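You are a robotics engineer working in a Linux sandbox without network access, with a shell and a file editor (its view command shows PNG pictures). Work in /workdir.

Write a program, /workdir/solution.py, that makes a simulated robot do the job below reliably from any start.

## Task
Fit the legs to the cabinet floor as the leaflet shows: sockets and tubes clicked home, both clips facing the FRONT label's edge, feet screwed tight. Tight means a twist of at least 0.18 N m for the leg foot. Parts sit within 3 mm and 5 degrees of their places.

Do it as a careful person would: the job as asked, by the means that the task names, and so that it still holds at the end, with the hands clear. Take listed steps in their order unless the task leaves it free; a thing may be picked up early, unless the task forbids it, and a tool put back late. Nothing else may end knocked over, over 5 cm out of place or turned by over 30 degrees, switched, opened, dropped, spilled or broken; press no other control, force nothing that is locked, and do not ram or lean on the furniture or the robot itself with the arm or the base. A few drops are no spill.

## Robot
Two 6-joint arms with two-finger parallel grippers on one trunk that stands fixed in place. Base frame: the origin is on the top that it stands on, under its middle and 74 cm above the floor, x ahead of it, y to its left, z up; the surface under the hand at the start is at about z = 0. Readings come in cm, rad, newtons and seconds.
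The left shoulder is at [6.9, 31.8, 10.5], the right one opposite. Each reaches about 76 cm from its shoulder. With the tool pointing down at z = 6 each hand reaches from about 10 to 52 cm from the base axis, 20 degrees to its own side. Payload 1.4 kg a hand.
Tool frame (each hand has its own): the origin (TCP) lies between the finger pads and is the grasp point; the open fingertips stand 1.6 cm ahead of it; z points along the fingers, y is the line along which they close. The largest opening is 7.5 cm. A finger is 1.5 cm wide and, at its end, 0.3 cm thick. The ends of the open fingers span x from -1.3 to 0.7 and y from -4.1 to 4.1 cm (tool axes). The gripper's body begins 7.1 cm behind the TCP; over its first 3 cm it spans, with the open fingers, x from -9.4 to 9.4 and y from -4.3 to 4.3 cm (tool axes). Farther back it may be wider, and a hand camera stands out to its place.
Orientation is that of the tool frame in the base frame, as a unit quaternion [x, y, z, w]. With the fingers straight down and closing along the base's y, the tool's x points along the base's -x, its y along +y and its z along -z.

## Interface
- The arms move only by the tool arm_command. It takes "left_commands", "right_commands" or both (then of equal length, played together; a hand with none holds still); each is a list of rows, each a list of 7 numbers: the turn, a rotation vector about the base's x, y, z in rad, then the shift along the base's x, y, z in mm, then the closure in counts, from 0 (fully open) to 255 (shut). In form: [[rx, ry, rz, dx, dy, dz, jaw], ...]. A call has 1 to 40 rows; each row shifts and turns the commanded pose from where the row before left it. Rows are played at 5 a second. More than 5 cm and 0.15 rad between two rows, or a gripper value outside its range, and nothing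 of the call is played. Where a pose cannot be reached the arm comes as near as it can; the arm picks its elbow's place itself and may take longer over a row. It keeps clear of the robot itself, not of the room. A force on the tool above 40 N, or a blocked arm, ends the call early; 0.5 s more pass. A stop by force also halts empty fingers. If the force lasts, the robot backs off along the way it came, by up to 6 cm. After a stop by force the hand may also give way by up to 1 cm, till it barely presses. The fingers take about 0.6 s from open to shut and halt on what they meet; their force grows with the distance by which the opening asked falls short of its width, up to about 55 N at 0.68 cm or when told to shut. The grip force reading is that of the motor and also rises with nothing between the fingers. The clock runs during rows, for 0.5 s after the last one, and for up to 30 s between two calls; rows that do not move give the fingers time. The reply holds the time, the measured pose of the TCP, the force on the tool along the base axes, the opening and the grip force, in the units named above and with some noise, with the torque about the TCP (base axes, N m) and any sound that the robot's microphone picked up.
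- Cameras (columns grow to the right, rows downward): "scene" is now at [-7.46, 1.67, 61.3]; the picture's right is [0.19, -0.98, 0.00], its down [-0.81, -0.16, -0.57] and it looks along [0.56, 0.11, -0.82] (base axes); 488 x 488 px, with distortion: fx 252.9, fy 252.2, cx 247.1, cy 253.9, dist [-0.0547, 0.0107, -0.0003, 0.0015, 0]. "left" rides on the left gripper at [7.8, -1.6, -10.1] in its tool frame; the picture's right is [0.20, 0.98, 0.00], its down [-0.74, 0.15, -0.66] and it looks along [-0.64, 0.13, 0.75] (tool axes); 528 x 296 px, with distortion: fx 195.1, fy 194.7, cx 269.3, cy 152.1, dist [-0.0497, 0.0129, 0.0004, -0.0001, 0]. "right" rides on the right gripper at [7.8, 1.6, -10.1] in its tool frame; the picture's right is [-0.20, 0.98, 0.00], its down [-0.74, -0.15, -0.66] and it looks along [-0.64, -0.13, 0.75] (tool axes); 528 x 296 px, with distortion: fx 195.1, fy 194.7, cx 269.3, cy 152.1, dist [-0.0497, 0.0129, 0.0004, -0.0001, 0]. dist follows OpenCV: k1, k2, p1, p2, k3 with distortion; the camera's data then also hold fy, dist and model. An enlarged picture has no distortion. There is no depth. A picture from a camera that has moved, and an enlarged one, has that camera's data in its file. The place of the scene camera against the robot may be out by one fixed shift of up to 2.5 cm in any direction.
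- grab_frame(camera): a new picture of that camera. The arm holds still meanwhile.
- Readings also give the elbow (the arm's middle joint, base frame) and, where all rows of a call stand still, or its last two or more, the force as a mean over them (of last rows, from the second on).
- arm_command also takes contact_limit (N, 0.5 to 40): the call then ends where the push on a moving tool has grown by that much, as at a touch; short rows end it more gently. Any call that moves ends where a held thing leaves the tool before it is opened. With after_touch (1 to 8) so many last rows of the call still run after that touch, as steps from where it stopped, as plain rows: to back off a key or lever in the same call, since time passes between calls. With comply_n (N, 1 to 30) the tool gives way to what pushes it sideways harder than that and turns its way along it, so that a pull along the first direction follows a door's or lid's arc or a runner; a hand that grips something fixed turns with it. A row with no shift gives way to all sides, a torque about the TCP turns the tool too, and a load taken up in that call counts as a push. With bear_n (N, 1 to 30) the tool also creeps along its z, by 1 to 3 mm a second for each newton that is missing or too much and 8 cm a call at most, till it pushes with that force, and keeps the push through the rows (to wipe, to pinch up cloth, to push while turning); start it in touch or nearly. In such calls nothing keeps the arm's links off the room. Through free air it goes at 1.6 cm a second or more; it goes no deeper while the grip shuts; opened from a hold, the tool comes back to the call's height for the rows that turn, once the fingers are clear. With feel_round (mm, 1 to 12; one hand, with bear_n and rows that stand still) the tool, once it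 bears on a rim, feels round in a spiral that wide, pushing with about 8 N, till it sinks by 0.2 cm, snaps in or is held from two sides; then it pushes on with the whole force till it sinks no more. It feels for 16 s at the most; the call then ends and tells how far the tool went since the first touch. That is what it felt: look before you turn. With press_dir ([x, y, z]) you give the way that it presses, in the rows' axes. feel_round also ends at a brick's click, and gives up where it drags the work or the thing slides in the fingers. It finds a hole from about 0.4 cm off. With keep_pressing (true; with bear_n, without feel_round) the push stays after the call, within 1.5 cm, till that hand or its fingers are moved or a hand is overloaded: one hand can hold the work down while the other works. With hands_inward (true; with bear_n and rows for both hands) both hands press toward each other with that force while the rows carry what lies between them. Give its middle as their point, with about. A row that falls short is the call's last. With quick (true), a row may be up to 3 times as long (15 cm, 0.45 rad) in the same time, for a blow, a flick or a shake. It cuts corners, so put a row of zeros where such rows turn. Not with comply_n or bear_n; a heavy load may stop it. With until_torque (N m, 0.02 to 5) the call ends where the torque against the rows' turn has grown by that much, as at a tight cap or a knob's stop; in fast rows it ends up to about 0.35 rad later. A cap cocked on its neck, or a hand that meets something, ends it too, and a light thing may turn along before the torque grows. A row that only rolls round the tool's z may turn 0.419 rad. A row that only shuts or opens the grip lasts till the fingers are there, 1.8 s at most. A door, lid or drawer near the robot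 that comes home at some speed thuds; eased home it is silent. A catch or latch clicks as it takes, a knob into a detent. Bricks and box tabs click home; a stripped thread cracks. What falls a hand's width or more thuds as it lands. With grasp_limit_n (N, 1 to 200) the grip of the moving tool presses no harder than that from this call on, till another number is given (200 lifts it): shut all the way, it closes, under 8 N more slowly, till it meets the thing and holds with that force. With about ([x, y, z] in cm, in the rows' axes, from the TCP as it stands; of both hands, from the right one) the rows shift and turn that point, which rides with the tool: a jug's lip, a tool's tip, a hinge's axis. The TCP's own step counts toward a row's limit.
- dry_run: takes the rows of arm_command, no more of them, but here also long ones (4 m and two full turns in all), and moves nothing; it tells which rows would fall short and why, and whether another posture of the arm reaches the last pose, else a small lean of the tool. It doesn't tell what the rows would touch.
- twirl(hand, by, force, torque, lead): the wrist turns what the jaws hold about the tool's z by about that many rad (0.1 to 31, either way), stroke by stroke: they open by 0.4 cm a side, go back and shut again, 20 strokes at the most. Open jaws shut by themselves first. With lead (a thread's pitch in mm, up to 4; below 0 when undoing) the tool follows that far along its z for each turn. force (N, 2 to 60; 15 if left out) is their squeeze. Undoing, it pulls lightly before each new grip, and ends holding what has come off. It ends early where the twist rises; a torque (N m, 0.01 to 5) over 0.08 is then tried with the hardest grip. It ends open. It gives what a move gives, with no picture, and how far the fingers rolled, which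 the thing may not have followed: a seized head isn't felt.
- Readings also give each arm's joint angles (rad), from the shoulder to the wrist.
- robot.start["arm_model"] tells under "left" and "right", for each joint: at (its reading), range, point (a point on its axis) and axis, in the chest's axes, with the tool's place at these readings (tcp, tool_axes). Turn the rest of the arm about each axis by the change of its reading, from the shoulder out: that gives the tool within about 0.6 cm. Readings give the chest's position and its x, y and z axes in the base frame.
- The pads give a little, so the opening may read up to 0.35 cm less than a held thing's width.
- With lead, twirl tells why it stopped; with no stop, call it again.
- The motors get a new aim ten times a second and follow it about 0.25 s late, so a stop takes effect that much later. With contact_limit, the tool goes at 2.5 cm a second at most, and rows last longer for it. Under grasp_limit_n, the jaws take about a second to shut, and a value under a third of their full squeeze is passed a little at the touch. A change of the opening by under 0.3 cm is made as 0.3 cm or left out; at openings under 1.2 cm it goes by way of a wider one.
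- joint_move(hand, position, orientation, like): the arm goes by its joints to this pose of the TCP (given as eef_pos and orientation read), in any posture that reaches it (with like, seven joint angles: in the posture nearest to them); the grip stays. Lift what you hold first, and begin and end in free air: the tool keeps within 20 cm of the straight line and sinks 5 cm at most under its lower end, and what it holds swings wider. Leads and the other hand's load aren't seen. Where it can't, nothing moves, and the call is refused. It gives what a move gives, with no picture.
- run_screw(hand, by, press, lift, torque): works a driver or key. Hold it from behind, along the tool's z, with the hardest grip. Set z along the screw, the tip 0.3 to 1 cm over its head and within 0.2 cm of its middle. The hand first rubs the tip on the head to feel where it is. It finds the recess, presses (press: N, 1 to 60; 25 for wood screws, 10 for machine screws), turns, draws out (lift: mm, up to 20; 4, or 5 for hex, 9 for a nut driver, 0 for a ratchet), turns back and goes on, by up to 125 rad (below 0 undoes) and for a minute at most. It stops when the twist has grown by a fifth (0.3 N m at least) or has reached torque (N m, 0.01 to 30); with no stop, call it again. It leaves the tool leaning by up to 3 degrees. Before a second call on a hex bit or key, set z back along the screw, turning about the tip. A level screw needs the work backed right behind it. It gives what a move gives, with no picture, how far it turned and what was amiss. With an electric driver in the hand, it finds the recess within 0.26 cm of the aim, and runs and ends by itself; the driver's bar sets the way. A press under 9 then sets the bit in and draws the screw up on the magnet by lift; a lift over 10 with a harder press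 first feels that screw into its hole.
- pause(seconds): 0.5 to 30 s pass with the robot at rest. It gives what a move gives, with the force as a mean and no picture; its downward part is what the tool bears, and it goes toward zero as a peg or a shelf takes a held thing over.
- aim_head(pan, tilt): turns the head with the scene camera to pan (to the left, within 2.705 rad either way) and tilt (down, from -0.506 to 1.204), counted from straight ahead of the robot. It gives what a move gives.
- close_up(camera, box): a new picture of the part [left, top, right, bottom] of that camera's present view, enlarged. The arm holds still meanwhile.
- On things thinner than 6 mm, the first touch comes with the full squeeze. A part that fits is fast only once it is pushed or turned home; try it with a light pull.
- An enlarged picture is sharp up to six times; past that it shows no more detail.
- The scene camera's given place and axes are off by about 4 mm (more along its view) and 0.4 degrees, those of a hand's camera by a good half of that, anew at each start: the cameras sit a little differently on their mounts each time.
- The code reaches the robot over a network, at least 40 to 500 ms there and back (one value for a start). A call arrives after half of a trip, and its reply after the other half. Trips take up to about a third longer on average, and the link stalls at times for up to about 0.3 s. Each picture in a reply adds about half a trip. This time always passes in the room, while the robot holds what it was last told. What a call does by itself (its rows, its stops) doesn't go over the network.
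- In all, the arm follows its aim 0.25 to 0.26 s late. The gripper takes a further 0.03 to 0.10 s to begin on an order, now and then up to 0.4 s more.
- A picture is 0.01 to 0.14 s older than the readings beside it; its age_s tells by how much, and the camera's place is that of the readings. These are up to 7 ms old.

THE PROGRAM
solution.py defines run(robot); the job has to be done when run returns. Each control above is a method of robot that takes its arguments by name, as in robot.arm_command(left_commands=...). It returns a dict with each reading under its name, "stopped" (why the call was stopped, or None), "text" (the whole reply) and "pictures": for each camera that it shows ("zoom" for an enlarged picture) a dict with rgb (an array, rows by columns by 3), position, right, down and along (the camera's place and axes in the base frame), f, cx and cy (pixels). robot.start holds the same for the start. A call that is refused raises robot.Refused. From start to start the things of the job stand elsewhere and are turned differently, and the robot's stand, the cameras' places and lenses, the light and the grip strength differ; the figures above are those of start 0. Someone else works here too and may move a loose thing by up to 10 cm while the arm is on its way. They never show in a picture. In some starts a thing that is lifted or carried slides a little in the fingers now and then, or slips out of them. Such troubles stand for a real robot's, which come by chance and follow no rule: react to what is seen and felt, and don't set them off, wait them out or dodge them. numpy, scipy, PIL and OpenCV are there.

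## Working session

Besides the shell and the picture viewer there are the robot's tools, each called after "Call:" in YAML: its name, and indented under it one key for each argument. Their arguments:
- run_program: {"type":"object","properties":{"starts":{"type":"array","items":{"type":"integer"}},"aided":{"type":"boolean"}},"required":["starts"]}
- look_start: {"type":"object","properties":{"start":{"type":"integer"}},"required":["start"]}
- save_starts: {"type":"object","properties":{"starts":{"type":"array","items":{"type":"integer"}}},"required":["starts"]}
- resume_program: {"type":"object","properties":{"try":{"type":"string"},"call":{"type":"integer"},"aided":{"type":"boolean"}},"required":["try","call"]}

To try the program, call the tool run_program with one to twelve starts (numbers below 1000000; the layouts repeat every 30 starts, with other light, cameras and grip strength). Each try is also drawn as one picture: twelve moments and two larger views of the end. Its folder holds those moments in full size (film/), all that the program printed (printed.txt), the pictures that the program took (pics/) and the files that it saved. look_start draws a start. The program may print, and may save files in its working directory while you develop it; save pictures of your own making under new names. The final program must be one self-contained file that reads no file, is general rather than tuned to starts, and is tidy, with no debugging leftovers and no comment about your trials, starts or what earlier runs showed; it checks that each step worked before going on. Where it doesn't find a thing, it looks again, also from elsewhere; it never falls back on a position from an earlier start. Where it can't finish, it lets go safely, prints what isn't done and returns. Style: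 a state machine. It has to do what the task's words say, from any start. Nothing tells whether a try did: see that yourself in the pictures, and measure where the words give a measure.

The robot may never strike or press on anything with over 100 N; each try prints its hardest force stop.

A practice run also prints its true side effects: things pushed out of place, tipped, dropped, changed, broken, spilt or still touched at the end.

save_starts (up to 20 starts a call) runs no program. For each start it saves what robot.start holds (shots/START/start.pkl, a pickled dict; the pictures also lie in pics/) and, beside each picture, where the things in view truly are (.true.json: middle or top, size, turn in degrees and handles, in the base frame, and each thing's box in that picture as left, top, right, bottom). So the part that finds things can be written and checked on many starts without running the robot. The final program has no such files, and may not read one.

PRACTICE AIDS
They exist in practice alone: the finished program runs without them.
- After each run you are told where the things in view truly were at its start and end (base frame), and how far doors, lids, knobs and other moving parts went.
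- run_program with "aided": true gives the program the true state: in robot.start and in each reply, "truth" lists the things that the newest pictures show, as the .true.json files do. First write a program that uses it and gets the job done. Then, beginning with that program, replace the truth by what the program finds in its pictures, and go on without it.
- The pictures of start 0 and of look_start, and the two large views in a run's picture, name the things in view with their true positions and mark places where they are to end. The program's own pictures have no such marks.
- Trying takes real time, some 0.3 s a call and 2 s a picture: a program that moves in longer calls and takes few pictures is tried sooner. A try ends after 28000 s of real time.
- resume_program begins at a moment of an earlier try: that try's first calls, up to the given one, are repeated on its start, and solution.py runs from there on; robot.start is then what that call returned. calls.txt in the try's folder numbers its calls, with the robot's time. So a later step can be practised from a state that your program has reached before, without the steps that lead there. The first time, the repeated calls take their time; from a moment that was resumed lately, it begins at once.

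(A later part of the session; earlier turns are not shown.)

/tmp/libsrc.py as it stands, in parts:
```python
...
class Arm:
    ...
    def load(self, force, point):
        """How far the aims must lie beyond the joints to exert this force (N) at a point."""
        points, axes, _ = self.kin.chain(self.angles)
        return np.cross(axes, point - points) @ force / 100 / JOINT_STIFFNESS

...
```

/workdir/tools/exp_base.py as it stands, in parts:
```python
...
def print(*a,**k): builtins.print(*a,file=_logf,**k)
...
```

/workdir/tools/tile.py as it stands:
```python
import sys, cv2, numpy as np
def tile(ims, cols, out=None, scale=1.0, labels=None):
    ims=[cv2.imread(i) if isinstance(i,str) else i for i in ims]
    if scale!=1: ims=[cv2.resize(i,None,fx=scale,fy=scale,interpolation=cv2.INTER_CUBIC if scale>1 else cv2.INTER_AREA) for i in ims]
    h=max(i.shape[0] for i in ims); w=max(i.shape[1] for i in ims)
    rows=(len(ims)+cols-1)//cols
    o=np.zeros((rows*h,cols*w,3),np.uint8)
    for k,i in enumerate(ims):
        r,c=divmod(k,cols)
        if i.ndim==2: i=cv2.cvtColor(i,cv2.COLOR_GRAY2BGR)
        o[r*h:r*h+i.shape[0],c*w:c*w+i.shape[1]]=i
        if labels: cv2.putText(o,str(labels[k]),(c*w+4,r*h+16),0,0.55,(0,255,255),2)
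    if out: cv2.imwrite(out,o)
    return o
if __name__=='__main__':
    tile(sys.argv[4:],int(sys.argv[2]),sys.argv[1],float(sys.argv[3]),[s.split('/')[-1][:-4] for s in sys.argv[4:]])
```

```bash
cd /workdir && cat src/d_shape.py src/e_parts.py
```

```text
# ---------------------------------------------------------------- shapes

def box_corners(low, high):
    return np.array([[x, y, z] for x in (low[0], high[0]) for y in (low[1], high[1]) for z in (low[2], high[2])], float)


def box_lines(low, high):
    c = box_corners(low, high)
    return [(c[i], c[i + k]) for k in (1, 2, 4) for i in range(8) if not i & k]


def flat_lines(low, high, z):
    c = [(low[0], low[1], z), (high[0], low[1], z), (high[0], high[1], z), (low[0], high[1], z)]
    return [(c[i - 1], c[i]) for i in range(4)]


class Shape:
    """A solid: a profile of (radius, height) points turned round z, counter-clockwise, plus convex blocks.
    Its drawn edges are the profile's rims and outlines, and the given lines and circles."""

    def __init__(self, profile=(), blocks=(), lines=(), circles=()):
        self.profile = np.array(profile, float).reshape(-1, 2)
        self.blocks = [np.array(b, float) for b in blocks]
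        self.planes = [np.unique(ConvexHull(b).equations.round(6), axis=0) for b in self.blocks]
        self.lines = np.array(lines, float).reshape(-1, 2, 3)
        self.circles = list(circles)
        self.start, self.end = self.profile, np.roll(self.profile, -1, 0)
        self.normal = unit((self.end - self.start)[:, ::-1] * [1, -1])
        ring = np.linspace(0, 2 * np.pi, 16, endpoint=False)
        rims = [np.c_[r * np.cos(ring), r * np.sin(ring), z + 0 * ring] for r, z in self.profile]
        self.corners = np.vstack(rims + self.blocks + [self.lines.reshape(-1, 3)])
        self.middle = (self.corners.min(0) + self.corners.max(0)) / 2
        self.radius = np.linalg.norm(self.corners - self.middle, axis=1).max()

    def hit(self, eye, rays):
        """How far each unit ray from the eye goes till it meets the solid (inf where it misses)."""
        reach = np.full(len(rays), np.inf)
        to_middle = self.middle - eye
        near = to_middle @ to_middle - np.maximum(rays @ to_middle, 0) ** 2 < self.radius ** 2
        rays, found = rays[near], reach[near]
        with np.errstate(divide="ignore", invalid="ignore"):
            flat_a, flat_b, flat_c = (rays[:, :2] ** 2).sum(1), rays[:, :2] @ eye[:2], eye[:2] @ eye[:2]
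            for (r0, z0), (r1, z1) in zip(self.start, self.end):
                if z0 == z1:
                    t = (z0 - eye[2]) / rays[:, 2]
                    rr = flat_c + t * (2 * flat_b + t * flat_a)
                    found = np.where((t > 0) & (t < found) & ((rr - r0 * r0) * (rr - r1 * r1) <= 0), t, found)
                elif r0 + r1 > 0:
                    slope = (r1 - r0) / (z1 - z0)
                    at_eye, rate = r0 + slope * (eye[2] - z0), slope * rays[:, 2]
                    a, b = flat_a - rate ** 2, flat_b - at_eye * rate
                    root = np.sqrt(b * b - a * (flat_c - at_eye ** 2))
                    for t in ((-b - root) / a, (-b + root) / a):
                        z = eye[2] + t * rays[:, 2]
                        found = np.where((t > 0) & (t < found) & ((z - z0) * (z - z1) <= 0), t, found)
            for planes in self.planes:
                rate = rays @ planes[:, :3].T
                t = -(planes[:, :3] @ eye + planes[:, 3]) / rate
                enter, leave = np.where(rate < 0, t, 0).max(1), np.where(rate >= 0, t, np.inf).min(1)
                found = np.where((enter < leave) & (enter < found), enter, found)
        reach[near] = found
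        return reach

    def edges(self, eye, spacing):
        """Points on the edges that can be seen from the eye, and the edges' directions there."""
        points, directions, lifted = [], [], []

        def add_line(a, b, outward):
            count = max(1, round(np.linalg.norm(b - a) / spacing))
            points.append(a + (np.arange(count)[:, None] + 0.5) / count * (b - a))
            directions.append(np.tile(unit(b - a), (count, 1)))
            lifted.append(points[-1] + 0.02 * outward)

        def add_circle(centre, r, outward):
            angle = np.linspace(0, 2 * np.pi, max(12, round(2 * np.pi * r / spacing)), endpoint=False)
            radial = np.c_[np.cos(angle), np.sin(angle), 0 * angle]
            points.append(centre + r * radial)
            directions.append(radial[:, [1, 0, 2]] * [-1, 1, 0])
            lifted.append(points[-1] + 0.02 * (outward[0] * radial + outward[1] * UP))

        for i, ((r0, z0), (r1, z1)) in enumerate(zip(self.start, self.end)):
            if r0 > 0:
                add_circle(UP * z0, r0, unit(self.normal[i] + self.normal[i - 1]))
            if r0 == r1 and z1 > z0 and np.hypot(*eye[:2]) > r0:
                for side in (-1, 1):
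                    angle = math.atan2(eye[1], eye[0]) + side * math.acos(r0 / np.hypot(*eye[:2]))
                    radial = np.array([math.cos(angle), math.sin(angle), 0])
                    add_line(r0 * radial + UP * z0, r0 * radial + UP * z1, radial)
        for a, b in self.lines:
            add_line(a, b, np.zeros(3))
        for centre, r in self.circles:
            add_circle(np.array(centre), r, (0, 1))
        points, directions, lifted = np.vstack(points), np.vstack(directions), np.vstack(lifted) - eye
        seen = self.hit(eye, unit(lifted)) > np.linalg.norm(lifted, axis=1) - 0.03
        return points[seen], directions[seen]


class Body:
    """A shape at a pose."""

    def __init__(self, shape, pose):
        self.shape, self.pose = shape, pose

    def moved(self, motion):
        return Body(self.shape, motion @ self.pose)

    def hit(self, eye, rays):
        return self.shape.hit(self.pose.inv()(eye), rays @ self.pose.R)

    @property
    def middle(self):
        return self.pose(self.shape.middle)


def unhidden(eye, points, screens, slack=0.1):
    """Which points none of the screening bodies hides from the eye."""
    distance = np.linalg.norm(points - eye, axis=1)
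    rays, seen = (points - eye) / distance[:, None], np.ones(len(points), bool)
    for screen in screens:
        seen &= screen.hit(eye, rays) > distance - slack
    return seen


def seen_edges(view, bodies, screens=(), gap=5.0):
    """The bodies' edge points that the view shows, about so many pixels apart, and their directions."""
    eye, points, directions = view.pose.p, [], []
    for body in bodies:
        spacing = max(gap / view.scale_at(body.middle), body.shape.radius / 60)
        p, d = body.shape.edges(body.pose.inv()(eye), min(spacing, 0.8))
        p, d = body.pose(p), d @ body.pose.R.T
        local = view.pose.inv()(p)
        keep = (local[:, 2] > 2) & view.holds(view.pixels(local), 3) & (np.abs((unit(local) * (d @ view.pose.R)).sum(1)) < 0.97)
        keep[keep] = unhidden(eye, p[keep], [b for b in list(bodies) + list(screens) if b is not body])
        points.append(p[keep])
        directions.append(d[keep])
    return np.vstack(points), np.vstack(directions)


def edge_pixels(view, points, directions):
    pixels = view.project(points)
    along = unit(view.project(points + 0.01 * directions) - pixels)
    return pixels, along[:, ::-1] * [1, -1]


def shift_scores(view, pixels, normals, reach, blur=1.2):
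    """How well edges at these pixels match the picture's for each shift of up to reach pixels each way."""
    reach = int(reach)
    low, high = np.floor(pixels.min(0)).astype(int), np.ceil(pixels.max(0)).astype(int) + 1
    stencil = np.zeros((*(high - low)[::-1], 2), np.float32)
    at = np.round(pixels).astype(int) - low
    np.add.at(stencil, (at[:, 1], at[:, 0]), np.c_[normals[:, 0] ** 2 - normals[:, 1] ** 2, 2 * normals.prod(1)])
    field = np.pad(view.edge_field, ((reach + 1,) * 2, (reach + 1,) * 2, (0, 0)))
    field = field[low[1] + 1:high[1] + 2 * reach + 1, low[0] + 1:high[0] + 2 * reach + 1]
    return cv2.GaussianBlur(cv2.matchTemplate(field, stencil, cv2.TM_CCORR), (0, 0), blur) / len(pixels)


class Fit:
    """Moves a rigid group of bodies till its edges lie on the pictures' edges.
    The motion is counted about and along the axes of frame; slack gives its expected size (3 shifts, 3 turns)."""

    def __init__(self, views, bodies, frame, slack, screens=()):
        self.views, self.bodies, self.frame, self.screens = views, bodies, frame, list(screens)
        self.slack = np.maximum(np.array(slack, float), 1e-5)
        self.state, self.spread = np.zeros(6), np.diag(self.slack ** 2)
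        self.match, self.count = 0.0, 0

    def motion_of(self, state):
        return self.frame @ Pose(turn(state[3:]), state[:3]) @ self.frame.inv()

    @property
    def motion(self):
        return self.motion_of(self.state)

    def edges(self, view):
        motion = self.motion
        points, directions = seen_edges(view, [b.moved(motion) for b in self.bodies], self.screens)
        return motion.inv()(points), directions @ motion.R

    def linear(self, view, points, directions):
        """The edge points' pixels and normals, and how the pixels move with the state."""
        motion = self.motion
        pixels, normals = edge_pixels(view, motion(points), directions @ motion.R.T)
        rates = [(view.project(self.motion_of(self.state + 1e-4 * step)(points)) - pixels) / 1e-4 for step in np.eye(6)]
        return pixels, normals, np.stack(rates, -1)

    def solve(self, rates, offsets, weights):
        stiffness = (rates.T * weights) @ rates + np.diag(self.slack ** -2.0)
        self.spread = np.linalg.inv(stiffness)
        return self.spread @ ((rates.T * weights) @ offsets - self.state / self.slack ** 2)

    def starts(self, view, reach, count):
        """States in which the edges, shifted as a whole by up to reach pixels, match best, with their scores."""
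        points, directions = self.edges(view)
        if len(points) < 12:
            return []
        pixels, normals, rates = self.linear(view, points, directions)
        scores = shift_scores(view, pixels, normals, reach)
        rows, columns = np.nonzero(scores == ndimage.maximum_filter(scores, 7))
        rates, found = rates.reshape(-1, 6), []
        gain = np.linalg.solve(rates.T @ rates / len(points) + np.diag(self.slack ** -2.0), rates.T / len(points))
        for k in np.argsort(-scores[rows, columns])[:count]:
            shift = np.array([columns[k], rows[k]]) - int(reach)
            found.append((scores[rows[k], columns[k]], self.state + gain @ np.tile(shift, len(points))))
        return found

    def refine(self, reaches=(8, 5, 3, 2)):
        for reach in reaches:
            edges = [(view, *self.edges(view)) for view in self.views]
            edges = [e for e in edges if len(e[1])]
            self.match, self.count = 0.0, sum(len(e[1]) for e in edges)
            if self.count < 12:
                break
            for _ in range(2):
                rates, offsets, clear = [], [], []
                for view, points, directions in edges:
                    pixels, normals, rate = self.linear(view, points, directions)
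                    offset, clarity = view.edges_near(pixels, normals, reach)
                    rates.append(np.einsum("nik,ni->nk", rate, normals))
                    offsets.append(offset)
                    clear.append(clarity)
                rates, offsets, clear = np.vstack(rates), np.concatenate(offsets), np.concatenate(clear)
                step = np.zeros(6)
                for width in (0.6 * reach, 0.35 * reach, 0.3 * reach):
                    weights = clear / (1 + ((offsets - rates @ step) / width) ** 2) ** 2
                    step = self.solve(rates, offsets, weights / (0.5 + 0.5 * reach) ** 2)
                self.state = self.state + step
                self.match = float(np.mean(clear * np.exp(-0.5 * (offsets - rates @ step) ** 2)))
        return self

    def search(self, reach, guesses=(np.zeros(6),), count=3, reaches=(8, 5, 3, 2)):
        """Refines the best few starts near the guessed states and keeps the one that ends best."""
        starts, ends = [], []
        for guess in guesses:
            self.state = np.array(guess, float)
            starts += self.starts(self.views[0], reach, count)
        for _, state in sorted(starts, key=lambda s: -s[0])[:count]:
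            self.state = state
            self.refine(reaches)
            ends.append((self.match - 0.002 * ((self.state / self.slack) ** 2).sum(), self.state, self.spread, self.match, self.count))
        if ends:
            self.state, self.spread, self.match, self.count = max(ends, key=lambda e: e[0])[1:]
        return self


# ---------------------------------------------------------------- the things of the job

BOARD_TOP = 2.0
HOLES = np.array([[8.0, 14.5, 0], [8.0, -14.5, 0], [-7.5, 14.5, 0], [-7.5, -14.5, 0]])
BOARD = Shape(blocks=[box_corners((-13, -20, -1.8), (13, 20, 0))],
              lines=box_lines((-13, -20, -1.8), (13, 20, 0)) + flat_lines((0, -5), (4, 5), 0.03)
              + flat_lines((-12.3, -5.5), (-9.3, 5.5), 0.03),
              circles=[(hole, 1.77) for hole in HOLES])

SOCKET = Shape([(0, 0), (1.5, 0), (1.7, 0.2), (1.7, 0.9), (2.9, 0.9), (2.9, 1.2), (2.15, 1.2), (2.15, 3.7), (1.93, 3.7),
                (1.75, 3.52), (1.75, 1.2), (0, 1.2)])
TUBE = Shape([(0, 0), (1.5, 0), (1.7, 0.2), (1.7, 4.0), (2.1, 4.0), (2.1, 4.4), (1.7, 4.4), (1.7, 8.65), (1.55, 8.8),
              (1.36, 8.8), (1.22, 8.65), (1.22, 3.0), (0, 3.0)])
FOOT = Shape([(0, 0), (0.88, 0), (1.19, 0.31), (1.19, 2.6), (1.65, 2.6), (1.65, 3.1), (2.6, 3.1), (2.6, 4.5), (2.5, 4.6),
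              (2.0, 4.6), (2.0, 4.45), (0, 4.45)])
PLATE, NECK = ((3.3, -2.6, 0), (3.7, 2.6, 1.8)), ((2.1, -0.7, 0.3), (3.3, 0.7, 1.5))
CLIP = Shape([(1.9, 0), (2.19, 0), (2.19, 1.8), (1.9, 1.8), (1.75, 1.65), (1.75, 0.15)],
             [box_corners(*PLATE), box_corners(*NECK)], box_lines(*PLATE) + box_lines(*NECK)[8:])

FINGER = np.array([[0.75, 0, 1.65], [0.75, 0.35, 1.65], [-0.3, 0, 1.5], [-0.3, 0.35, 1.5], [-5.5, 0, -4], [-5.5, 2.6, -5.5],
                   [0.75, 2.7, -4.6], [0.75, 2.7, -7.2], [0.75, 0, -7.2], [-5.5, 0, -7.2]])


def gripper_shape(width, margin=0.0):
    grown = FINGER + margin * np.sign(FINGER - [0, 0.2, 0])
    fingers = [(grown + [0, width / 2, 0]) * [1, side, 1] for side in (-1, 1)]
    return Shape(blocks=fingers + [box_corners((-9.4, -4.3, -11), (0.8 + margin, 4.3, -6.2 + margin))])
```

```bash
cd /workdir && cat src/f_arm.py src/g_calib.py
```

```text
# ---------------------------------------------------------------- driving the arms

JOINT_STIFFNESS = np.array([80.0, 80, 80, 10, 10, 10])
JOINT_DRAG = np.array([5, 19, 15, 14, 11, 13]) * 1e-3
FULL_OPENING = 7.5


class Trouble(Exception):
    """A step did not go as planned."""


class Link:
    """The robot, with its newest readings and all that it was heard to do."""

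    def __init__(self, robot):
        self.robot, self.readings = robot, dict(robot.start)

    def call(self, control, **arguments):
        try:
            reply = getattr(self.robot, control)(**arguments)
        except self.robot.Refused as refusal:
            raise Trouble(f"{control} was refused: {refusal}") from refusal
        self.readings.update(reply)
        return reply

    def picture(self, camera, box=None):
        if box is None:
            return View(self.call("grab_frame", camera=camera)["pictures"][camera])
        return View(self.call("close_up", camera=camera, box=[float(b) for b in box])["pictures"]["zoom"])


def eased(count):
    """Shares of a way for so many rows, slow at both ends."""
    speed = np.minimum(np.minimum(np.arange(count) + 0.7, np.arange(count)[::-1] + 0.5), 2.5)
    return np.cumsum(speed) / speed.sum()


class Arm:
    """One arm with soft, sticky joints. Its angles and poses are the true ones: the readings plus learnt offsets."""

    def __init__(self, link, side):
        self.link, self.side = link, side
        start = link.robot.start
        self.kin = Kinematics(start["arm_model"][side], start["chest position"])
        self.offsets = np.zeros(6)
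        self.mount_error = Pose()
        self.drag = np.array([-JOINT_DRAG, JOINT_DRAG])
        self.jaw = 255 * max(0.0, 1 - self.width / FULL_OPENING)
        self.aim = None

    def read(self, name):
        return self.link.readings[f"{self.side}_{name}"]

    @property
    def motor_angles(self):
        return self.kin.from_reading(self.read("joint angles"))

    @property
    def angles(self):
        return self.motor_angles + self.offsets

    @property
    def pose(self):
        return self.kin.forward(self.angles)

    @property
    def width(self):
        return self.read("width")

    def solve(self, R, p):
        """Joint angles for poses, and the room that the motors have left to their limits."""
        return self.kin.inverse(R, p, self.offsets)

    def angles_for(self, pose):
        q, room = self.solve(pose.R, pose.p)
        if room < -0.02:
            raise Trouble(f"the {self.side} hand cannot reach {pose.p.round(1)}")
        return q

    def relax(self):
        """Sets the commanded pose to the present one, which makes it known again after a stop."""
        q = np.clip(self.motor_angles, self.kin.low + 0.005, self.kin.high - 0.005)
        pose = self.kin.forward(q)
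        self.link.call("joint_move", hand=self.side, position=pose.p.tolist(), like=self.kin.to_reading(q),
                       orientation=Rotation.from_matrix(pose.R).as_quat().tolist())
        self.aim = q

    def play(self, aims, jaws=None, **options):
        """Sends motor angles, one set for each row, and returns the last reply."""
        if self.aim is None:
            self.relax()
        rows, last, jaws = [], self.kin.forward(self.aim), [self.jaw] * len(aims) if jaws is None else jaws
        for aim, jaw in zip(aims, jaws):
            self.aim, self.jaw = np.clip(aim, self.kin.low + 0.002, self.kin.high - 0.002), jaw
            pose = self.kin.forward(self.aim)
            step = np.r_[rotvec(pose.R @ last.R.T), 10 * (pose.p - last.p)]
            pieces = max(1, math.ceil(max(np.linalg.norm(step[:3]) / 0.147, np.linalg.norm(step[3:]) / 49)))
            rows += [[*(step / pieces).tolist(), float(round(jaw))]] * pieces
            last = pose
        for first in range(0, len(rows), 40):
            reply = self.link.call("arm_command", **{f"{self.side}_commands": rows[first:first + 40]}, **options)
            if reply["stopped"]:
                self.aim = None
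                break
        return reply

    def aims_along(self, path):
        """Motor aims that lead each joint by its drag, so that the arm truly follows the path."""
        if self.aim is None:
            self.relax()
        path = np.vstack([self.angles, path])
        lead, aims = np.clip(self.aim - self.motor_angles, *self.drag), []
        for step, q in zip(np.diff(path, axis=0), path[1:]):
            lead = np.clip(lead + 14 * step, *self.drag)
            aims.append(q - self.offsets + lead)
        return aims

    def follow(self, path, rest=1, **options):
        """Takes the arm along a path of joint angles through free air."""
        before = self.angles
        aims = self.aims_along(path)
        reply = self.play(aims + aims[-1:] * rest, **options)
        if reply["stopped"]:
            raise Trouble(f"the {self.side} arm was stopped: {reply['stopped']}")
        ending = np.vstack([before, path])[-4:]
        self.learn_drag(ending[-1] - ending[0], before)
        return reply

    def learn_drag(self, last_way, before):
        lag = self.aim - self.motor_angles
        for joint in np.nonzero((np.abs(last_way) > 0.004) & (np.abs(self.angles - before) > 0.003))[0]:
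            side, usual = int(last_way[joint] > 0), JOINT_DRAG[joint] * np.sign(last_way[joint])
            seen = np.clip(lag[joint], usual - JOINT_DRAG[joint] * 0.7, usual + JOINT_DRAG[joint] * 0.7)
            self.drag[side, joint] += 0.25 * (seen - self.drag[side, joint])

    def straight_path(self, goal, step=2.0, turn_step=0.12, start=None):
        start = start or self.pose
        length = max(np.linalg.norm(goal.p - start.p) / step, np.linalg.norm(rotvec(goal.R @ start.R.T)) / turn_step)
        return [self.angles_for(start.toward(goal, share)) for share in eased(math.ceil(length + 1.4))]

    def go_straight(self, goal, step=2.0, **options):
        return self.follow(self.straight_path(goal, step), **options)

    def joint_path(self, goal, start=None, step=4.0):
        start = self.angles if start is None else start
        poses = [self.kin.forward(start + share * (goal - start)) for share in np.linspace(0, 1, 7)]
        length = 6 * max(max(np.linalg.norm(a.p - b.p) / step, np.linalg.norm(rotvec(a.R @ b.R.T)) / 0.14)
                         for a, b in zip(poses, poses[1:]))
        return [start + share * (goal - start) for share in eased(math.ceil(length + 1.6))]

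    def miss(self, goal):
        pose = self.pose
        return np.linalg.norm(goal.p - pose.p), np.linalg.norm(rotvec(goal.R @ pose.R.T))

    def settle(self, goal, within=0.12, tries=4):
        """Nudges the sticky joints till the tool is at the goal."""
        target = self.angles_for(goal)
        for _ in range(tries):
            away, turned = self.miss(goal)
            if away < within and turned < 0.02:
                break
            self.follow([self.angles + self.nudge(target - self.angles)], rest=1)
        return self.miss(goal)[0]

    def nudge(self, error):
        """The joint steps that mend an error, with as few of the joints moved as will do."""
        weighted = self.kin.jacobian(self.angles) * np.array([1, 1, 1, 6, 6, 6])[:, None]
        free = np.abs(error) > 0.002
        if not free.any():
            return error
        step = np.zeros(6)
        step[free] = np.linalg.lstsq(weighted[:, free], weighted @ error, rcond=None)[0]
        return step

    def load(self, force, point):
        """How far the aims must lie beyond the joints to exert this force (N) at a point."""
        points, axes, _ = self.kin.chain(self.angles)
        return np.cross(axes, point - points) @ force / 100 / JOINT_STIFFNESS

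    def set_opening(self, width, rows=1, **options):
        if self.aim is None:
            self.relax()
        jaws = np.linspace(self.jaw, 255 * np.clip(1 - width / FULL_OPENING, 0, 1), rows + 1)[1:]
        return self.play([self.aim] * rows, jaws, **options)


# ---------------------------------------------------------------- calibration

OFFSET_SLACK = np.radians([0.7, 0.7, 0.7, 2.0, 2.0, 2.0])
MOUNT_SLACK = np.array([0.3, 0.3, 0.3, 0.008, 0.008, 0.008])
SIGHTING_NOISE = np.array([0.06, 0.06, 0.06, 0.003, 0.003, 0.003])


def small_motion(state):
    return Pose(turn(state[3:]), state[:3])


class Calibration:
    """Finds the joints' offsets, the hand cameras' true mounts and the board's place from sightings of the board."""

    def __init__(self, arms, board_guess):
        self.arms = arms
        self.guess = np.r_[board_guess.p[:2], board_guess.yaw]
        self.state = np.zeros(3 + 12 * len(arms))
        self.sightings = []
        self.mount_priors = {side: (np.zeros(6), np.diag(1 / MOUNT_SLACK)) for side in arms}

    def unpack(self, state):
        x, y, yaw = self.guess + state[:3]
        return upright([x, y, BOARD_TOP], yaw), dict(zip(self.arms, state[3:].reshape(-1, 2, 6)))

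    @property
    def board(self):
        return self.unpack(self.state)[0]

    def add(self, side, motor_angles, mount, camera_on_board, spread):
        weights = np.linalg.cholesky(np.linalg.inv(spread + np.diag(SIGHTING_NOISE ** 2))).T
        self.sightings.append((side, motor_angles, mount, camera_on_board.inv(), weights))

    def residuals(self, state):
        board, per_arm = self.unpack(state)
        terms = [state[:3] / [1.5, 1.5, 0.012]]
        for side, (offsets, mount) in per_arm.items():
            mean, weights = self.mount_priors[side]
            terms += [offsets / OFFSET_SLACK, weights @ (mount - mean)]
        for side, angles, told_mount, board_in_camera, weights in self.sightings:
            offsets, mount = per_arm[side]
            camera = self.arms[side].kin.forward(angles + offsets) @ told_mount @ small_motion(mount)
            error = board_in_camera @ board.inv() @ camera
            term = weights @ np.r_[error.p, rotvec(error.R)]
            terms.append(term / (1 + term @ term / 30) ** 0.25)
        return np.concatenate(terms)

    def solve(self):
        self.state = least_squares(self.residuals, self.state, x_scale="jac", ftol=1e-4).x
        for side, (offsets, mount) in self.unpack(self.state)[1].items():
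            self.arms[side].offsets, self.arms[side].mount_error = offsets.copy(), small_motion(mount)
```

```bash
cd /workdir && cat tools/exp_base.py tools/lib.py tools/surv.py tools/mk.sh
```

```text
import pickle, time, builtins, json, glob
LOG=[]
_logf=open('log.txt','w',buffering=1)
def print(*a,**k): builtins.print(*a,file=_logf,**k)
np.set_printoptions(precision=2,suppress=True,linewidth=170)
def save(name,obj): pickle.dump(obj,open(name+'.pkl','wb'))
DOWN=np.diag([-1.,1,-1])
def toolR(az,tilt=0,roll=0,side=0):
    return turn(UP*az)@turn([side,0,0])@turn([0,-tilt,0])@turn(UP*roll)@DOWN
def az_of(a,p): return math.atan2(p[1]-a.kin.base[1],p[0]-a.kin.base[0])
class X:
    def __init__(s,robot):
        if 'arm_model' not in robot.start: robot.start['arm_model']=pickle.load(open('/workdir/shots/1/start.pkl','rb'))['arm_model']
        s.link=Link(robot); s.arms={h:Arm(s.link,h) for h in HANDS}; s.known={}; s.truth0=list(robot.start.get("truth",[]))
        B=(s.things('cabinet') or [dict(centre=[32,-19])])[0]['centre']; s.board=upright([B[0],B[1],2.0]); s.cal=Calibration(s.arms,s.board)
    def restore(s,run):
        s.cal.state,s.cal.guess=pickle.load(open(f'/workdir/runs/{run}/cal.pkl','rb'))
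        for side,(o,m) in s.cal.unpack(s.cal.state)[1].items(): s.arms[side].offsets,s.arms[side].mount_error=o.copy(),small_motion(m)
        s.truth0=json.load(open(glob.glob('/workdir/shots/%s/pics/*scene.true.json'%run.split('start')[1])[0]))['things']
    def things(s,name): return [t for t in s.link.readings.get('truth',[]) if name in t['name']]
    def rep(s,a,tag='',goal=None):
        L=s.link.readings; h=a.side
        print(tag,'t',L['t'],'p',a.pose.p,'err' if goal else '',np.r_[(a.pose.p-goal.p)*10,np.degrees(rotvec(a.pose.R@goal.R.T))].round(1) if goal else '','F',L[h+'_ft_force'],'M',L[h+'_moment'],'w',L[h+'_width'],L[h+'_finger_force'], [l for l in L['text'].split('\n') if not l.startswith(('left_','right_','chest','head pan','t:','right joints','left joints','taken'))])
    def pic(s,cam,box=None,tag=''):
        v=s.link.picture(cam,box); L=s.link.readings
        if cam!='scene':
            a=s.arms[cam]; v.mount=Pose(Rotation.from_quat(a.read('orientation')).as_matrix(),a.read('eef_pos')).inv()@v.told; v.pose=a.pose@v.mount@a.mount_error
        LOG.append(dict(tag=tag,cam=cam,pic=list(L['pictures'].values())[0],read={k:v for k,v in L.items() if k not in('pictures','arm_model','truth')},truth=L.get('truth'),campose=(v.pose.R,v.pose.p),tool={h:(a.pose.R,a.pose.p) for h,a in s.arms.items()}))
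        return v
    def zoom(s,cam,v,p,rad,tag=''):
        c=v.project(np.array(p,float)); k=rad*v.scale_at(np.array(p,float))
        return s.pic(cam,[max(0,c[0]-k),max(0,c[1]-k),min(v.size[0],c[0]+k),min(v.size[1],c[1]+k)],tag)
    def sight(s,a):
        v=s.pic(a.side,tag='hand'); g=Body(gripper_shape(a.width,0.4),a.pose)
        f=Fit([v],[Body(BOARD,s.cal.board)],v.pose,[1,1,1,.08,.08,.08],[g]).search(35,[[0,0,0,0,0,r] for r in np.arange(-.12,.121,.03)],count=4)
        print('sight',round(f.match,2),f.count,f.state*[10,10,10,57,57,57])
        if f.match>0.7: s.cal.add(a.side,a.motor_angles,v.mount,s.cal.board.inv()@f.motion.inv()@v.pose,f.spread); s.cal.solve()
    def calibrate(s,a):
        s.go(a,Pose(toolR(az_of(a,a.pose.p),0.5),[*a.pose.p[:2],max(22,a.pose.p[2])])) if a.pose.p[2]<15 else 0; B=s.board.p; s.go(a,Pose(toolR(az_of(a,B),0.5),a.kin.base+unit((B-a.kin.base)*[1,1,0])*33+UP*12)); sg=1 if a.side=='left' else -1
        for d,tilt,roll in (([-3,sg*9,12],.25,0),([-3,sg*4,11],.2,.9),([-8,sg*2,9],.1,-.8),([0,sg*2,10],.5,0)):
            p=B+d
            while a.solve(toolR(az_of(a,p),tilt,roll),p)[1]<0.05: p=p-unit((p-a.kin.base)*[1,1,0])
            s.go(a,Pose(toolR(az_of(a,p),tilt,roll),p)); s.sight(a)
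        print('cal',np.degrees(a.offsets),a.mount_error.p,s.cal.board.p)
    def go(s,a,P): a.follow(a.joint_path(a.angles_for(P)))
    def park(s,a):
        q=a.angles; q1=np.array([q[0],-0.3,1.4,1.3,0,0]); q2=np.array([0.5*(1 if a.side=='left' else -1),-0.9,2.0,1.0,0,0])
        a.follow(a.joint_path(q1)+a.joint_path(q2,q1))
    def held(s,a,shape,guess,tag=''):
        "in-hand pose from the hand camera"
        v=View.__new__(View); v=s.pic(a.side,tag='w'+tag); P=a.pose@guess
        z=s.zoom(a.side,v,P(shape.middle),shape.radius+1,'z'+tag); g=Body(gripper_shape(a.width,0.15),a.pose)
        f=Fit([z],[Body(shape,P)],Pose(a.pose.R,a.pose.p),[.5,.3,.5,.02,.08,.08 if shape is CLIP else .001],[g]).search(25)
        H=a.pose.inv()@f.motion@P
        print(' held',tag,round(f.match,2),f.count,f.state*[10,10,10,57,57,57]); return H,v
    def site(s,a,v,p,extra,screens,tag=''):
        z=s.zoom(a.side,v,p,7,'s'+tag); g=Body(gripper_shape(a.width,0.4),a.pose)
        f=Fit([v,z],[Body(BOARD,s.cal.board)]+extra,Pose(None,p),[.5,.5,.5,.02,.02,.02],[g]+screens).search(10,reaches=(5,4,3,2,2))
        print(' site',tag,round(f.match,2),f.count,f.state*[10,10,10,57,57,57],'sd',np.sqrt(np.diag(f.spread))[:3]*10); return f.motion
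    def pick(s,a,name,shape,near,z,tilt,roll=0):
        t=min(s.things(name),key=lambda t:np.hypot(t['centre'][0]-near[0],t['centre'][1]-near[1])) if s.things(name) else None
        t=min([t for t in s.truth0 if name in t['name']],key=lambda t:np.hypot(t['centre'][0]-near[0],t['centre'][1]-near[1]))
        p=np.array([*t['centre'][:2],0])+(s.cal.board.p-s.board.p); az=az_of(a,p); yaw=0
        if shape is CLIP:
            y=np.radians(t['yaw']); p[:2]+=0.75*np.array([-np.sin(y),np.cos(y)]); yaw=y-np.pi/2; az=az+wrap(yaw+np.pi-az+roll) ; roll=0
        P=upright(p,yaw); G=Pose(toolR(az,tilt,roll),p+UP*z); H=Pose(toolR(az,0.4,roll),[*p[:2],18])
        a.set_opening(7.5); s.go(a,Pose(toolR(az_of(a,a.pose.p),0.5),[*a.pose.p[:2],20])); s.go(a,H); a.go_straight(G.shifted(UP*5))
        v=s.pic(a.side,tag='hover'+name); zv=s.zoom(a.side,v,P(shape.middle),7,'hoverz'+name)
        f=Fit([zv],[Body(shape,P)],Pose(None,P(shape.middle)),[1,1,.3,.02,.02,.1 if shape is CLIP else .001],[Body(gripper_shape(7.5,.3),a.pose)]).search(40)
        print(' part',name,round(f.match,2),f.count,f.state*[10,10,10,57,57,57])
        G=f.motion@G; P=f.motion@P
        a.go_straight(G,step=1.5); a.settle(G); s.rep(a,'at',G); a.set_opening(0,grasp_limit_n=200); s.rep(a,'grip',G)
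        hold=a.pose.inv()@P; a.go_straight(G.shifted(UP*4)); a.go_straight(H.shifted(UP*2)); return hold
    def above(s,a,shape,hold,seat,lift,extra,tag,yaw=None):
        az=az_of(a,seat); tool=lambda H,T,y: T@upright([0,0,0],y)@H.inv()
        if yaw is None:
            t0=tool(hold,upright(seat),0); yaw=wrap(az+np.pi-t0.yaw)
        T=upright(seat); G=tool(hold,T,yaw).shifted(UP*lift)
        s.go(a,Pose(toolR(az,0.4),[*G.p[:2],max(G.p[2]+2,19)])); a.go_straight(G.shifted(UP*1.5)); a.go_straight(G,step=1)
        for k in range(2):
            hold,v=s.held(a,shape,hold,tag)
            M=s.site(a,v,seat+UP*(lift-1.2),extra,[Body(shape,a.pose@hold)],tag)
            G=tool(hold,M@T,yaw); a.settle(G.shifted(UP*(lift-.3*(k+1))),0.06); s.rep(a,'above',G.shifted(UP*(lift-.3*(k+1))))
        return G,hold
    def press(s,a,G,hold,forces,tag):
        for F in forces:
            q=a.angles_for(G); aim=q-a.offsets+a.load(-UP*F,(a.pose@hold).p)+LEAD
            a.play([(a.aim+aim)/2 if a.aim is not None else aim,aim,aim]); s.rep(a,f'{tag} F={F}',G)
            if 'snap' in s.link.readings['text'] or a.aim is None: return True
import glob,os
_src=''.join(open(f).read() for f in sorted(glob.glob('/workdir/src/[a-y]_*.py')))
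open('/tmp/libsrc.py','w').write(_src)
exec(compile(_src,'/tmp/libsrc.py','exec'))
import pickle,json,sys,time
np.set_printoptions(precision=3,suppress=True,linewidth=170)
from tile import tile
def readpose(e,h): return Pose(Rotation.from_quat(e['read'][h+'_orientation']).as_matrix(),e['read'][h+'_eef_pos'])
def draw(view,bodies,screens=(),scale=1,gamma=0.7,col=(0,0,255),gap=4,im=None):
    if im is None:
        im=(255*(view.rgb[...,::-1]/255.)**gamma).astype(np.uint8)
        im=cv2.resize(im,None,fx=scale,fy=scale,interpolation=cv2.INTER_CUBIC)
    if bodies:
        p,d=seen_edges(view,bodies,screens,gap)
        for u in (view.project(p)+.5)*scale-.5: im[int(round(u[1])),int(round(u[0]))]=col; im[int(round(u[1])),int(round(u[0]))+1]=col if scale>1 else im[int(round(u[1])),int(round(u[0]))+1]
    return im
def kins():
    d=pickle.load(open('/workdir/shots/1/start.pkl','rb'))
    return {h:Kinematics(d['arm_model'][h],[0,0,10.5]) for h in HANDS}
def perr(A,B):
    "A relative to B in world axes: mm, deg"
    return np.r_[(A.p-B.p)*10,np.degrees(rotvec(A.R@B.R.T))]
from lib import *
def load(s):
    L=pickle.load(open(f'../runs/017_start{s}/log.pkl','rb')); T={}
    for e in L:
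        for t in e['truth']: T[(t['name'],tuple(t['centre']))]=t
    T=list(T.values()); B=[t for t in T if 'cabinet' in t['name']][0]['centre']; board=upright([B[0],B[1],2])
    V=[(e['tag'],View(e['pic']),e) for e in L]; w,z=V[1][1],V[2][1]
    f=Fit([w],[Body(BOARD,board)],w.pose,[1.5,1.5,1.5,.008,.008,.008]).search(15)
    f2=Fit([z],[Body(BOARD,board)],w.pose,[1.5,1.5,1.5,.008,.008,.008]); f2.state=f.state; f2.refine()
    P=f2.motion.inv()@w.told; shift=P.p-w.told.p; rot=w.told.R.T@P.R
    for t,v,e in V: v.pose=Pose(v.told.R@rot,v.told.p+shift)
    return V,T,board,f2
if __name__=='__main__':
  for s in (0,2,3,10,12,15,17,18):
    V,T,board,f=load(s); print(s,round(f.match,2),f.state*[1,1,1,57,57,57],V[1][1].told.p,[(t['name'],t['centre'],t['yaw'],t['size']) for t in T if 'leafl' in t['name'] or 'holder' in t['name']],len(T))
  V,T,board,f=load(3); v=V[3][1]; t=[t for t in T if 'leafl' in t['name']][0]; P=upright([*t['centre'][:2],0],np.radians(t['yaw']+90))
  a=[v.on_level(np.array(u)/.9-[1317/.9,0],0) for u in((1457,348),(1671,271))]; print([P.inv()(x) for x in a])
  a=[v.on_level(np.array(u)/.9-[1317/.9,0],26.5) for u in((1368,160),(1637,97))]; print([P.inv()(x) for x in a])
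#!/bin/bash
# mk.sh exp_file : builds an experiment as solution.py
cd /workdir; cat src/[a-y]_*.py tools/exp_base.py $1 > solution.py; python3 -c "import ast;ast.parse(open('solution.py').read())"
```

View /workdir/start0/pics/000_scene.png

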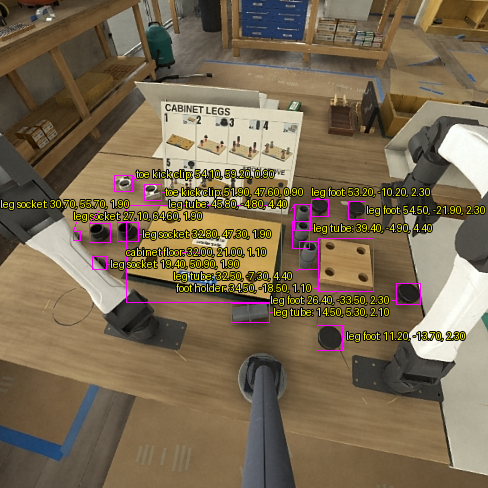

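```bash
cd /workdir && cat tools/tile.py exp/e10.py exp/e8.py exp/e9.py exp/e4.py exp/e6.py; ls runs shots view; ls shots/1 shots/1/pics; python3 -c "
import json,glob
t=json.load(open(glob.glob('shots/1/pics/*scene.true.json')[0]))
for x in t['things']: print(x)
print([k for k in t])
"
```

```text
import sys, cv2, numpy as np
def tile(ims, cols, out=None, scale=1.0, labels=None):
    ims=[cv2.imread(i) if isinstance(i,str) else i for i in ims]
    if scale!=1: ims=[cv2.resize(i,None,fx=scale,fy=scale,interpolation=cv2.INTER_CUBIC if scale>1 else cv2.INTER_AREA) for i in ims]
    h=max(i.shape[0] for i in ims); w=max(i.shape[1] for i in ims)
    rows=(len(ims)+cols-1)//cols
    o=np.zeros((rows*h,cols*w,3),np.uint8)
    for k,i in enumerate(ims):
        r,c=divmod(k,cols)
        if i.ndim==2: i=cv2.cvtColor(i,cv2.COLOR_GRAY2BGR)
        o[r*h:r*h+i.shape[0],c*w:c*w+i.shape[1]]=i
        if labels: cv2.putText(o,str(labels[k]),(c*w+4,r*h+16),0,0.55,(0,255,255),2)
    if out: cv2.imwrite(out,o)
    return o
if __name__=='__main__':
    tile(sys.argv[4:],int(sys.argv[2]),sys.argv[1],float(sys.argv[3]),[s.split('/')[-1][:-4] for s in sys.argv[4:]])
def run(robot):
    x=X(robot); B=x.board.p
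    for a in x.arms.values():
        q=a.angles; q1=q+[0,-.5,.1,0,0,0]; q2=np.array([0,-1.2,1.3,1.2,0,0])
        a.follow(a.joint_path(q1)+a.joint_path(q2,q1)); x.rep(a,'rest')
    x.link.call('aim_head',pan=0,tilt=0.95); x.pic('scene',tag='wide')
    def aim(p):
        d=np.array(p)-[-7,0,61]; x.link.call('aim_head',pan=math.atan2(d[1],d[0]),tilt=min(1.2,math.atan2(-d[2],np.hypot(*d[:2])))); return x.pic('scene',tag='wide')
    def box(v,lo,hi,tag):
        px=v.project(box_corners(lo,hi)); l,h=px.min(0),px.max(0); c=(l+h)/2; k=min((h-l).max()/2,243); c=np.clip(c,k,488-k)
        x.pic('scene',[*(c-k),*(c+k)],tag)
    v=aim(B); box(v,B-[16,23,0],B+[16,23,0],'board'); box(v,B+[12,-28,0],B+[38,28,26],'leaflet')
    for dy in (-20,20,-56,56):
        v=aim([30,B[1]+dy,0])
        for cx in (14,48): box(v,[cx-20,B[1]+dy-21,0],[cx+20,B[1]+dy+21,5],'tile')
    print(x.link.readings['t']); save('log',LOG)
LEAD=0
def run(robot):
    x=X(robot); x.restore('011_start1'); L,R=x.arms['left'],x.arms['right']; a=R
    R.jaw=255
    g=pickle.load(open('/workdir/runs/013_start1/G.pkl','rb')); G=Pose(g[0],g[1]); hold=Pose(g[2],g[3])
    R.relax(); x.rep(R,'relaxed',G)
    c=(G@hold).p+UP*(0.9+3.9); az=az_of(a,c); turned=0
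    def P(th,z=0): return Pose(toolR(az+th,0),c+UP*(z-0.3*turned/6.283))
    ths=np.arange(-2.3,2.3,.05); ok=np.array([a.solve(P(t).R,P(t).p)[1]>0.05 for t in ths]); lo,hi=ths[ok].min(),ths[ok].max(); print(lo,hi)
    def foot(): x.pic('right',tag='in');print('   ',[(t['centre'],t['yaw'],t['foot_top_z']) for t in x.things('leg foot') if t['centre'][2]>5])
    th=0
    for k in range(7):
        a.set_opening(6.8,rows=2)
        path=[a.angles_for(P(th+(hi-th)*s)) for s in eased(int((hi-th)/0.14)+2)]
        a.follow(path); x.rep(a,'back',P(hi))
        a.set_opening(0,grasp_limit_n=12); x.rep(a,'grip',P(hi))
        th=hi
        for end in np.linspace(hi,lo,4)[1:]:
            n=int((th-end)/0.14)+2; sh=eased(n)
            path=[a.angles_for(P(th+(end-th)*s,-0.3*(th-end)*s/6.283)) for s in sh]
            ld=a.load(-UP*3,c)
            a.play([q+ld for q in a.aims_along(path)]); turned+=th-end; th=end; x.rep(a,'turn %.2f'%turned,P(th)); print('    lag',(a.aim-a.motor_angles)*1000 if a.aim is not None else None)
        foot()
    save('log',LOG)
LEAD=0
def run(robot):
    x=X(robot); x.restore('011_start1'); L,R=x.arms['left'],x.arms['right']; a=R
    R.jaw=255
    g=pickle.load(open('/workdir/runs/013_start1/G.pkl','rb')); G=Pose(g[0],g[1]); hold=Pose(g[2],g[3])
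    R.relax(); x.rep(R,'relaxed',G)
    c=a.pose.p; az=az_of(a,c)
    def P(th,z=0): return Pose(toolR(az+th,0),c+UP*z)
    def foot(): x.pic('right',tag='in');print('   ',[(t['centre'],t['yaw'],t['foot_top_z']) for t in x.things('leg foot') if t['centre'][2]>5],x.things('cabinet'))
    a.set_opening(6.8); a.set_opening(0,grasp_limit_n=20); x.rep(a,'grip')
    th,end=2.1,-2.1; n=int((th-end)/0.14)+2
    path=[a.angles_for(P(th+(end-th)*s,-0.3*(th-end)*s/6.283)) for s in eased(n)]
    ld=a.load(-UP*3,c)
    a.play([q+ld for q in a.aims_along(path)],until_torque=0.25); x.rep(a,'turn',P(0)); foot()
    a.relax(); x.rep(a,'relax',P(0)); a.set_opening(0,grasp_limit_n=200); x.rep(a,'hard',P(0)); q0=a.motor_angles
    P0=a.pose
    for d in (.03,.045,.06,.08,.1,.12,.15,.18,.22):
        q=a.angles_for(P0.turned(turn(-UP*d)))-a.offsets
        a.play([q+a.load(-UP*10,c)]*2); x.rep(a,'tw %.3f'%d,P0); foot()
LEAD=0
def run(robot):
    x=X(robot); L,R=x.arms['left'],x.arms['right']
    x.park(R); x.calibrate(L); x.park(L); x.calibrate(R); x.park(R)
    hole=x.cal.board(HOLES[2]); seat=hole-UP*0.9
    hold=x.pick(L,'socket',SOCKET,(25,5),3.0,0.1)
    G,hold=x.above(L,SOCKET,hold,seat,2.2,[],'socket')
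    L.go_straight(G.shifted(UP*0.9),step=0.4); x.rep(L,'mouth',G)
    x.press(L,G,hold,[0,3,6,9,12,15,18,21,24,27,30,33],'socket')
    x.pic('left',tag='after')
    L.play([L.motor_angles]*2); x.rep(L,'unload',G)
    L.set_opening(7.5,rows=2); L.go_straight(G.shifted(UP*6)); x.park(L); x.pic('scene',tag='after'); print(x.things('socket'))
    save('log',LOG)
    hold=x.pick(R,'tube',TUBE,(20,-45),6.6,0.1)
    S=Body(SOCKET,upright(seat))
    G,hold=x.above(R,TUBE,hold,seat+UP*1.2,3.8,[S],'tube')
    R.go_straight(G.shifted(UP*2.5),step=0.4); x.rep(R,'mouth',G)
    for h in (2,1.5,1,.5): R.play(R.aims_along([R.angles_for(G.shifted(UP*h))])*2); x.rep(R,'in',G)
    x.press(R,G,hold,[0,3,6,9,12,15,18,21,24,27,30,33],'tube')
    R.play([R.motor_angles]*2); x.rep(R,'unload',G)
    R.set_opening(7.5,rows=2); R.go_straight(G.shifted(UP*6)); x.park(R); x.pic('scene',tag='after'); print(x.things('tube'))
    save('log',LOG); save('cal',(x.cal.state,x.cal.guess))
LEAD=0
def run(robot):
    x=X(robot); x.restore('011_start1'); L,R=x.arms['left'],x.arms['right']
    hole=x.cal.board(HOLES[2]); seat=hole-UP*0.9
    hold=x.pick(R,'leg foot',FOOT,(18,-64),4.0,0.0)
    extra=[Body(SOCKET,upright(seat)),Body(TUBE,upright(seat+UP*1.2))]
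    fs=seat+UP*(1.2+8.8-2.6)
    G,hold=x.above(R,FOOT,hold,fs,3.9,extra,'foot')
    save('log',LOG); save('G',(G.R,G.p,hold.R,hold.p))
    R.go_straight(G.shifted(UP*2.6),step=0.4); x.rep(R,'mouth',G)
    for h in (2.2,1.8,1.4,1,.5,0): R.play(R.aims_along([R.angles_for(G.shifted(UP*h))])*2); x.rep(R,'in',G)
    for F in (4,8): x.press(R,G,hold,[F],'foot'); print(x.things('leg foot'))
    x.pic('right',tag='in');print([t for t in x.things('leg foot') if t['centre'][2]>5])
    save('log',LOG)
runs:
002_start1
003_start0
004_start0
005_start14
006_start14
007_start14
008_start14
009_start14
010_start1
011_start1
012_start1
013_start1
014_start1
015_start1
016_start1
017_start0
017_start10
017_start12
017_start15
017_start17
017_start18
017_start2
017_start3

shots:
0
1
10
11
12
13
14
15
16
17
18
19
2
3
4
5
6
7
8
9

view:
a.png
b.png
shots/1:
pics
start.pkl

shots/1/pics:
000_left.json
000_left.png
000_left.true.json
000_right.json
000_right.png
000_right.true.json
000_scene.json
000_scene.png
000_scene.true.json
{'name': 'cabinet floor', 'centre': [32.0, -19.0, 1.1], 'size': [40.0, 26.0, 1.8], 'yaw': -90.0, 'tilt': 0, 'foot_top_z': [0.2, 2.0], 'box': [174, 174, 348, 293]}
{'name': 'toe kick clip', 'centre': [42.4, 10.3, 0.9], 'size': [5.2, 5.9, 1.8], 'yaw': 61.0, 'tilt': 0, 'foot_top_z': [0.0, 1.8], 'box': [133, 216, 156, 239]}
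{'name': 'toe kick clip', 'centre': [53.5, 19.7, 0.9], 'size': [5.2, 5.9, 1.8], 'yaw': -142.0, 'tilt': 0, 'foot_top_z': [0.0, 1.8], 'box': [90, 198, 116, 220]}
{'name': 'leg socket', 'centre': [15.9, 11.9, 1.9], 'size': [5.8, 5.8, 3.7], 'yaw': 129.0, 'tilt': 0, 'foot_top_z': [0.0, 3.7], 'box': [142, 307, 168, 333]}
{'name': 'leg tube', 'centre': [24.1, -47.1, 4.4], 'size': [4.2, 4.2, 8.8], 'yaw': -77.0, 'tilt': 0, 'foot_top_z': [0.0, 8.8], 'box': [355, 197, 373, 225]}
{'name': 'leg foot', 'centre': [18.2, -64.0, 2.3], 'size': [5.4, 5.4, 4.6], 'yaw': 167.0, 'tilt': 0, 'foot_top_z': [0.0, 4.6], 'box': [419, 204, 442, 224]}
{'name': 'leg socket', 'centre': [19.9, 23.3, 1.9], 'size': [5.8, 5.8, 3.7], 'yaw': -104.0, 'tilt': 0, 'foot_top_z': [0.0, 3.7], 'box': [88, 306, 117, 333]}
{'name': 'leg tube', 'centre': [32.4, -45.6, 4.4], 'size': [4.2, 4.2, 8.8], 'yaw': -110.0, 'tilt': 0, 'foot_top_z': [0.0, 8.8], 'box': [335, 176, 358, 206]}
{'name': 'leg foot', 'centre': [38.6, -73.5, 2.3], 'size': [5.4, 5.4, 4.6], 'yaw': 11.0, 'tilt': 0, 'foot_top_z': [0.0, 4.6]}
{'name': 'leg socket', 'centre': [27.1, 9.1, 1.9], 'size': [5.8, 5.8, 3.7], 'yaw': -85.0, 'tilt': 0, 'foot_top_z': [0.0, 3.7], 'box': [146, 261, 170, 284]}
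{'name': 'leg tube', 'centre': [39.5, -47.2, 4.4], 'size': [4.2, 4.2, 8.8], 'yaw': -90.0, 'tilt': 0, 'foot_top_z': [0.0, 8.8], 'box': [329, 157, 349, 188]}
{'name': 'leg foot', 'centre': [57.5, -56.6, 2.3], 'size': [5.4, 5.4, 4.6], 'yaw': -163.0, 'tilt': 0, 'foot_top_z': [0.0, 4.6], 'box': [327, 125, 342, 136]}
{'name': 'leg socket', 'centre': [30.2, 21.9, 1.9], 'size': [5.8, 5.8, 3.7], 'yaw': -117.0, 'tilt': 0, 'foot_top_z': [0.0, 3.7], 'box': [90, 266, 117, 290]}
{'name': 'leg tube', 'centre': [51.8, -45.4, 4.4], 'size': [4.2, 4.2, 8.8], 'yaw': -80.0, 'tilt': 0, 'foot_top_z': [0.0, 8.8], 'box': [305, 133, 322, 163]}
{'name': 'leg foot', 'centre': [8.7, -44.2, 2.3], 'size': [5.4, 5.4, 4.6], 'yaw': -53.0, 'tilt': 0, 'foot_top_z': [0.0, 4.6], 'box': [380, 253, 402, 275]}
{'name': 'foot holder', 'centre': [34.5, -58.5, 1.1], 'size': [14.0, 14.0, 2.2], 'yaw': -90.0, 'tilt': 0, 'foot_top_z': [0.0, 2.2], 'box': [346, 165, 376, 203]}
['time_s', 'things']
```

```bash
cd /workdir/tools && cat > an12.py <<'EOF'
from surv import *
V,T,board,f=load(15)
print([(t,v.size,round(v.focal[0])) for t,v,e in V])
print([t for t in T if 'leaf' in t['name']])
ims=[v.rgb[...,::-1] for t,v,e in V if t in('leaflet','board')]+[V[1][1].rgb[...,::-1]]
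tile(ims,3,'../view/a.png',1.2)
EOF
python3 an12.py; cat ../shots/15/pics/*scene.true.json | python3 -c "
import json,sys
for t in json.load(sys.stdin)['things']: print(t['name'],t['centre'],t['size'],t['yaw'],t['tilt'])"
```

```text
[('wide', array([488, 488]), 205), ('wide', array([488, 488]), 205), ('board', array([488, 488]), 639), ('leaflet', array([488, 488]), 508), ('wide', array([488, 488]), 205), ('tile', array([488, 488]), 571), ('tile', array([488, 488]), 699), ('wide', array([488, 488]), 205), ('tile', array([488, 488]), 562), ('tile', array([488, 488]), 759), ('wide', array([488, 488]), 205), ('tile', array([488, 488]), 821), ('tile', array([488, 488]), 857), ('wide', array([488, 488]), 205), ('tile', array([488, 488]), 561), ('tile', array([488, 488]), 694)]
[]
cabinet floor [32.0, -19.0, 1.1] [40.0, 26.0, 1.8] -90.0 0
toe kick clip [41.9, 10.6, 0.9] [5.2, 5.9, 1.8] -68.0 0
toe kick clip [47.1, 24.6, 0.9] [5.2, 5.9, 1.8] -163.0 0
leg socket [21.7, 11.1, 1.9] [5.8, 5.8, 3.7] -113.0 0
leg tube [24.0, -46.9, 2.1] [4.2, 4.2, 8.8] -33.0 84
leg foot [52.6, -57.4, 2.3] [5.4, 5.4, 4.6] 96.0 0
leg socket [24.3, 21.8, 1.9] [5.8, 5.8, 3.7] -89.0 0
leg tube [33.0, -45.6, 4.4] [4.2, 4.2, 8.8] -95.0 0
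leg foot [27.4, -71.5, 2.3] [5.4, 5.4, 4.6] -151.0 0
leg socket [31.9, 10.9, 1.9] [5.8, 5.8, 3.7] -105.0 0
leg tube [39.4, -45.6, 4.4] [4.2, 4.2, 8.8] -89.0 0
leg foot [10.1, -44.4, 2.3] [5.4, 5.4, 4.6] 19.0 0
leg socket [34.3, 20.2, 1.9] [5.8, 5.8, 3.7] -76.0 0
leg tube [47.8, -49.8, 4.4] [4.2, 4.2, 8.8] -101.0 0
foot holder [34.5, -58.5, 1.1] [14.0, 14.0, 2.2] -90.0 0
leg leaflet [60.2, -23.8, 13.3] [42.0, 19.3, 26.5] -90.0 0
```

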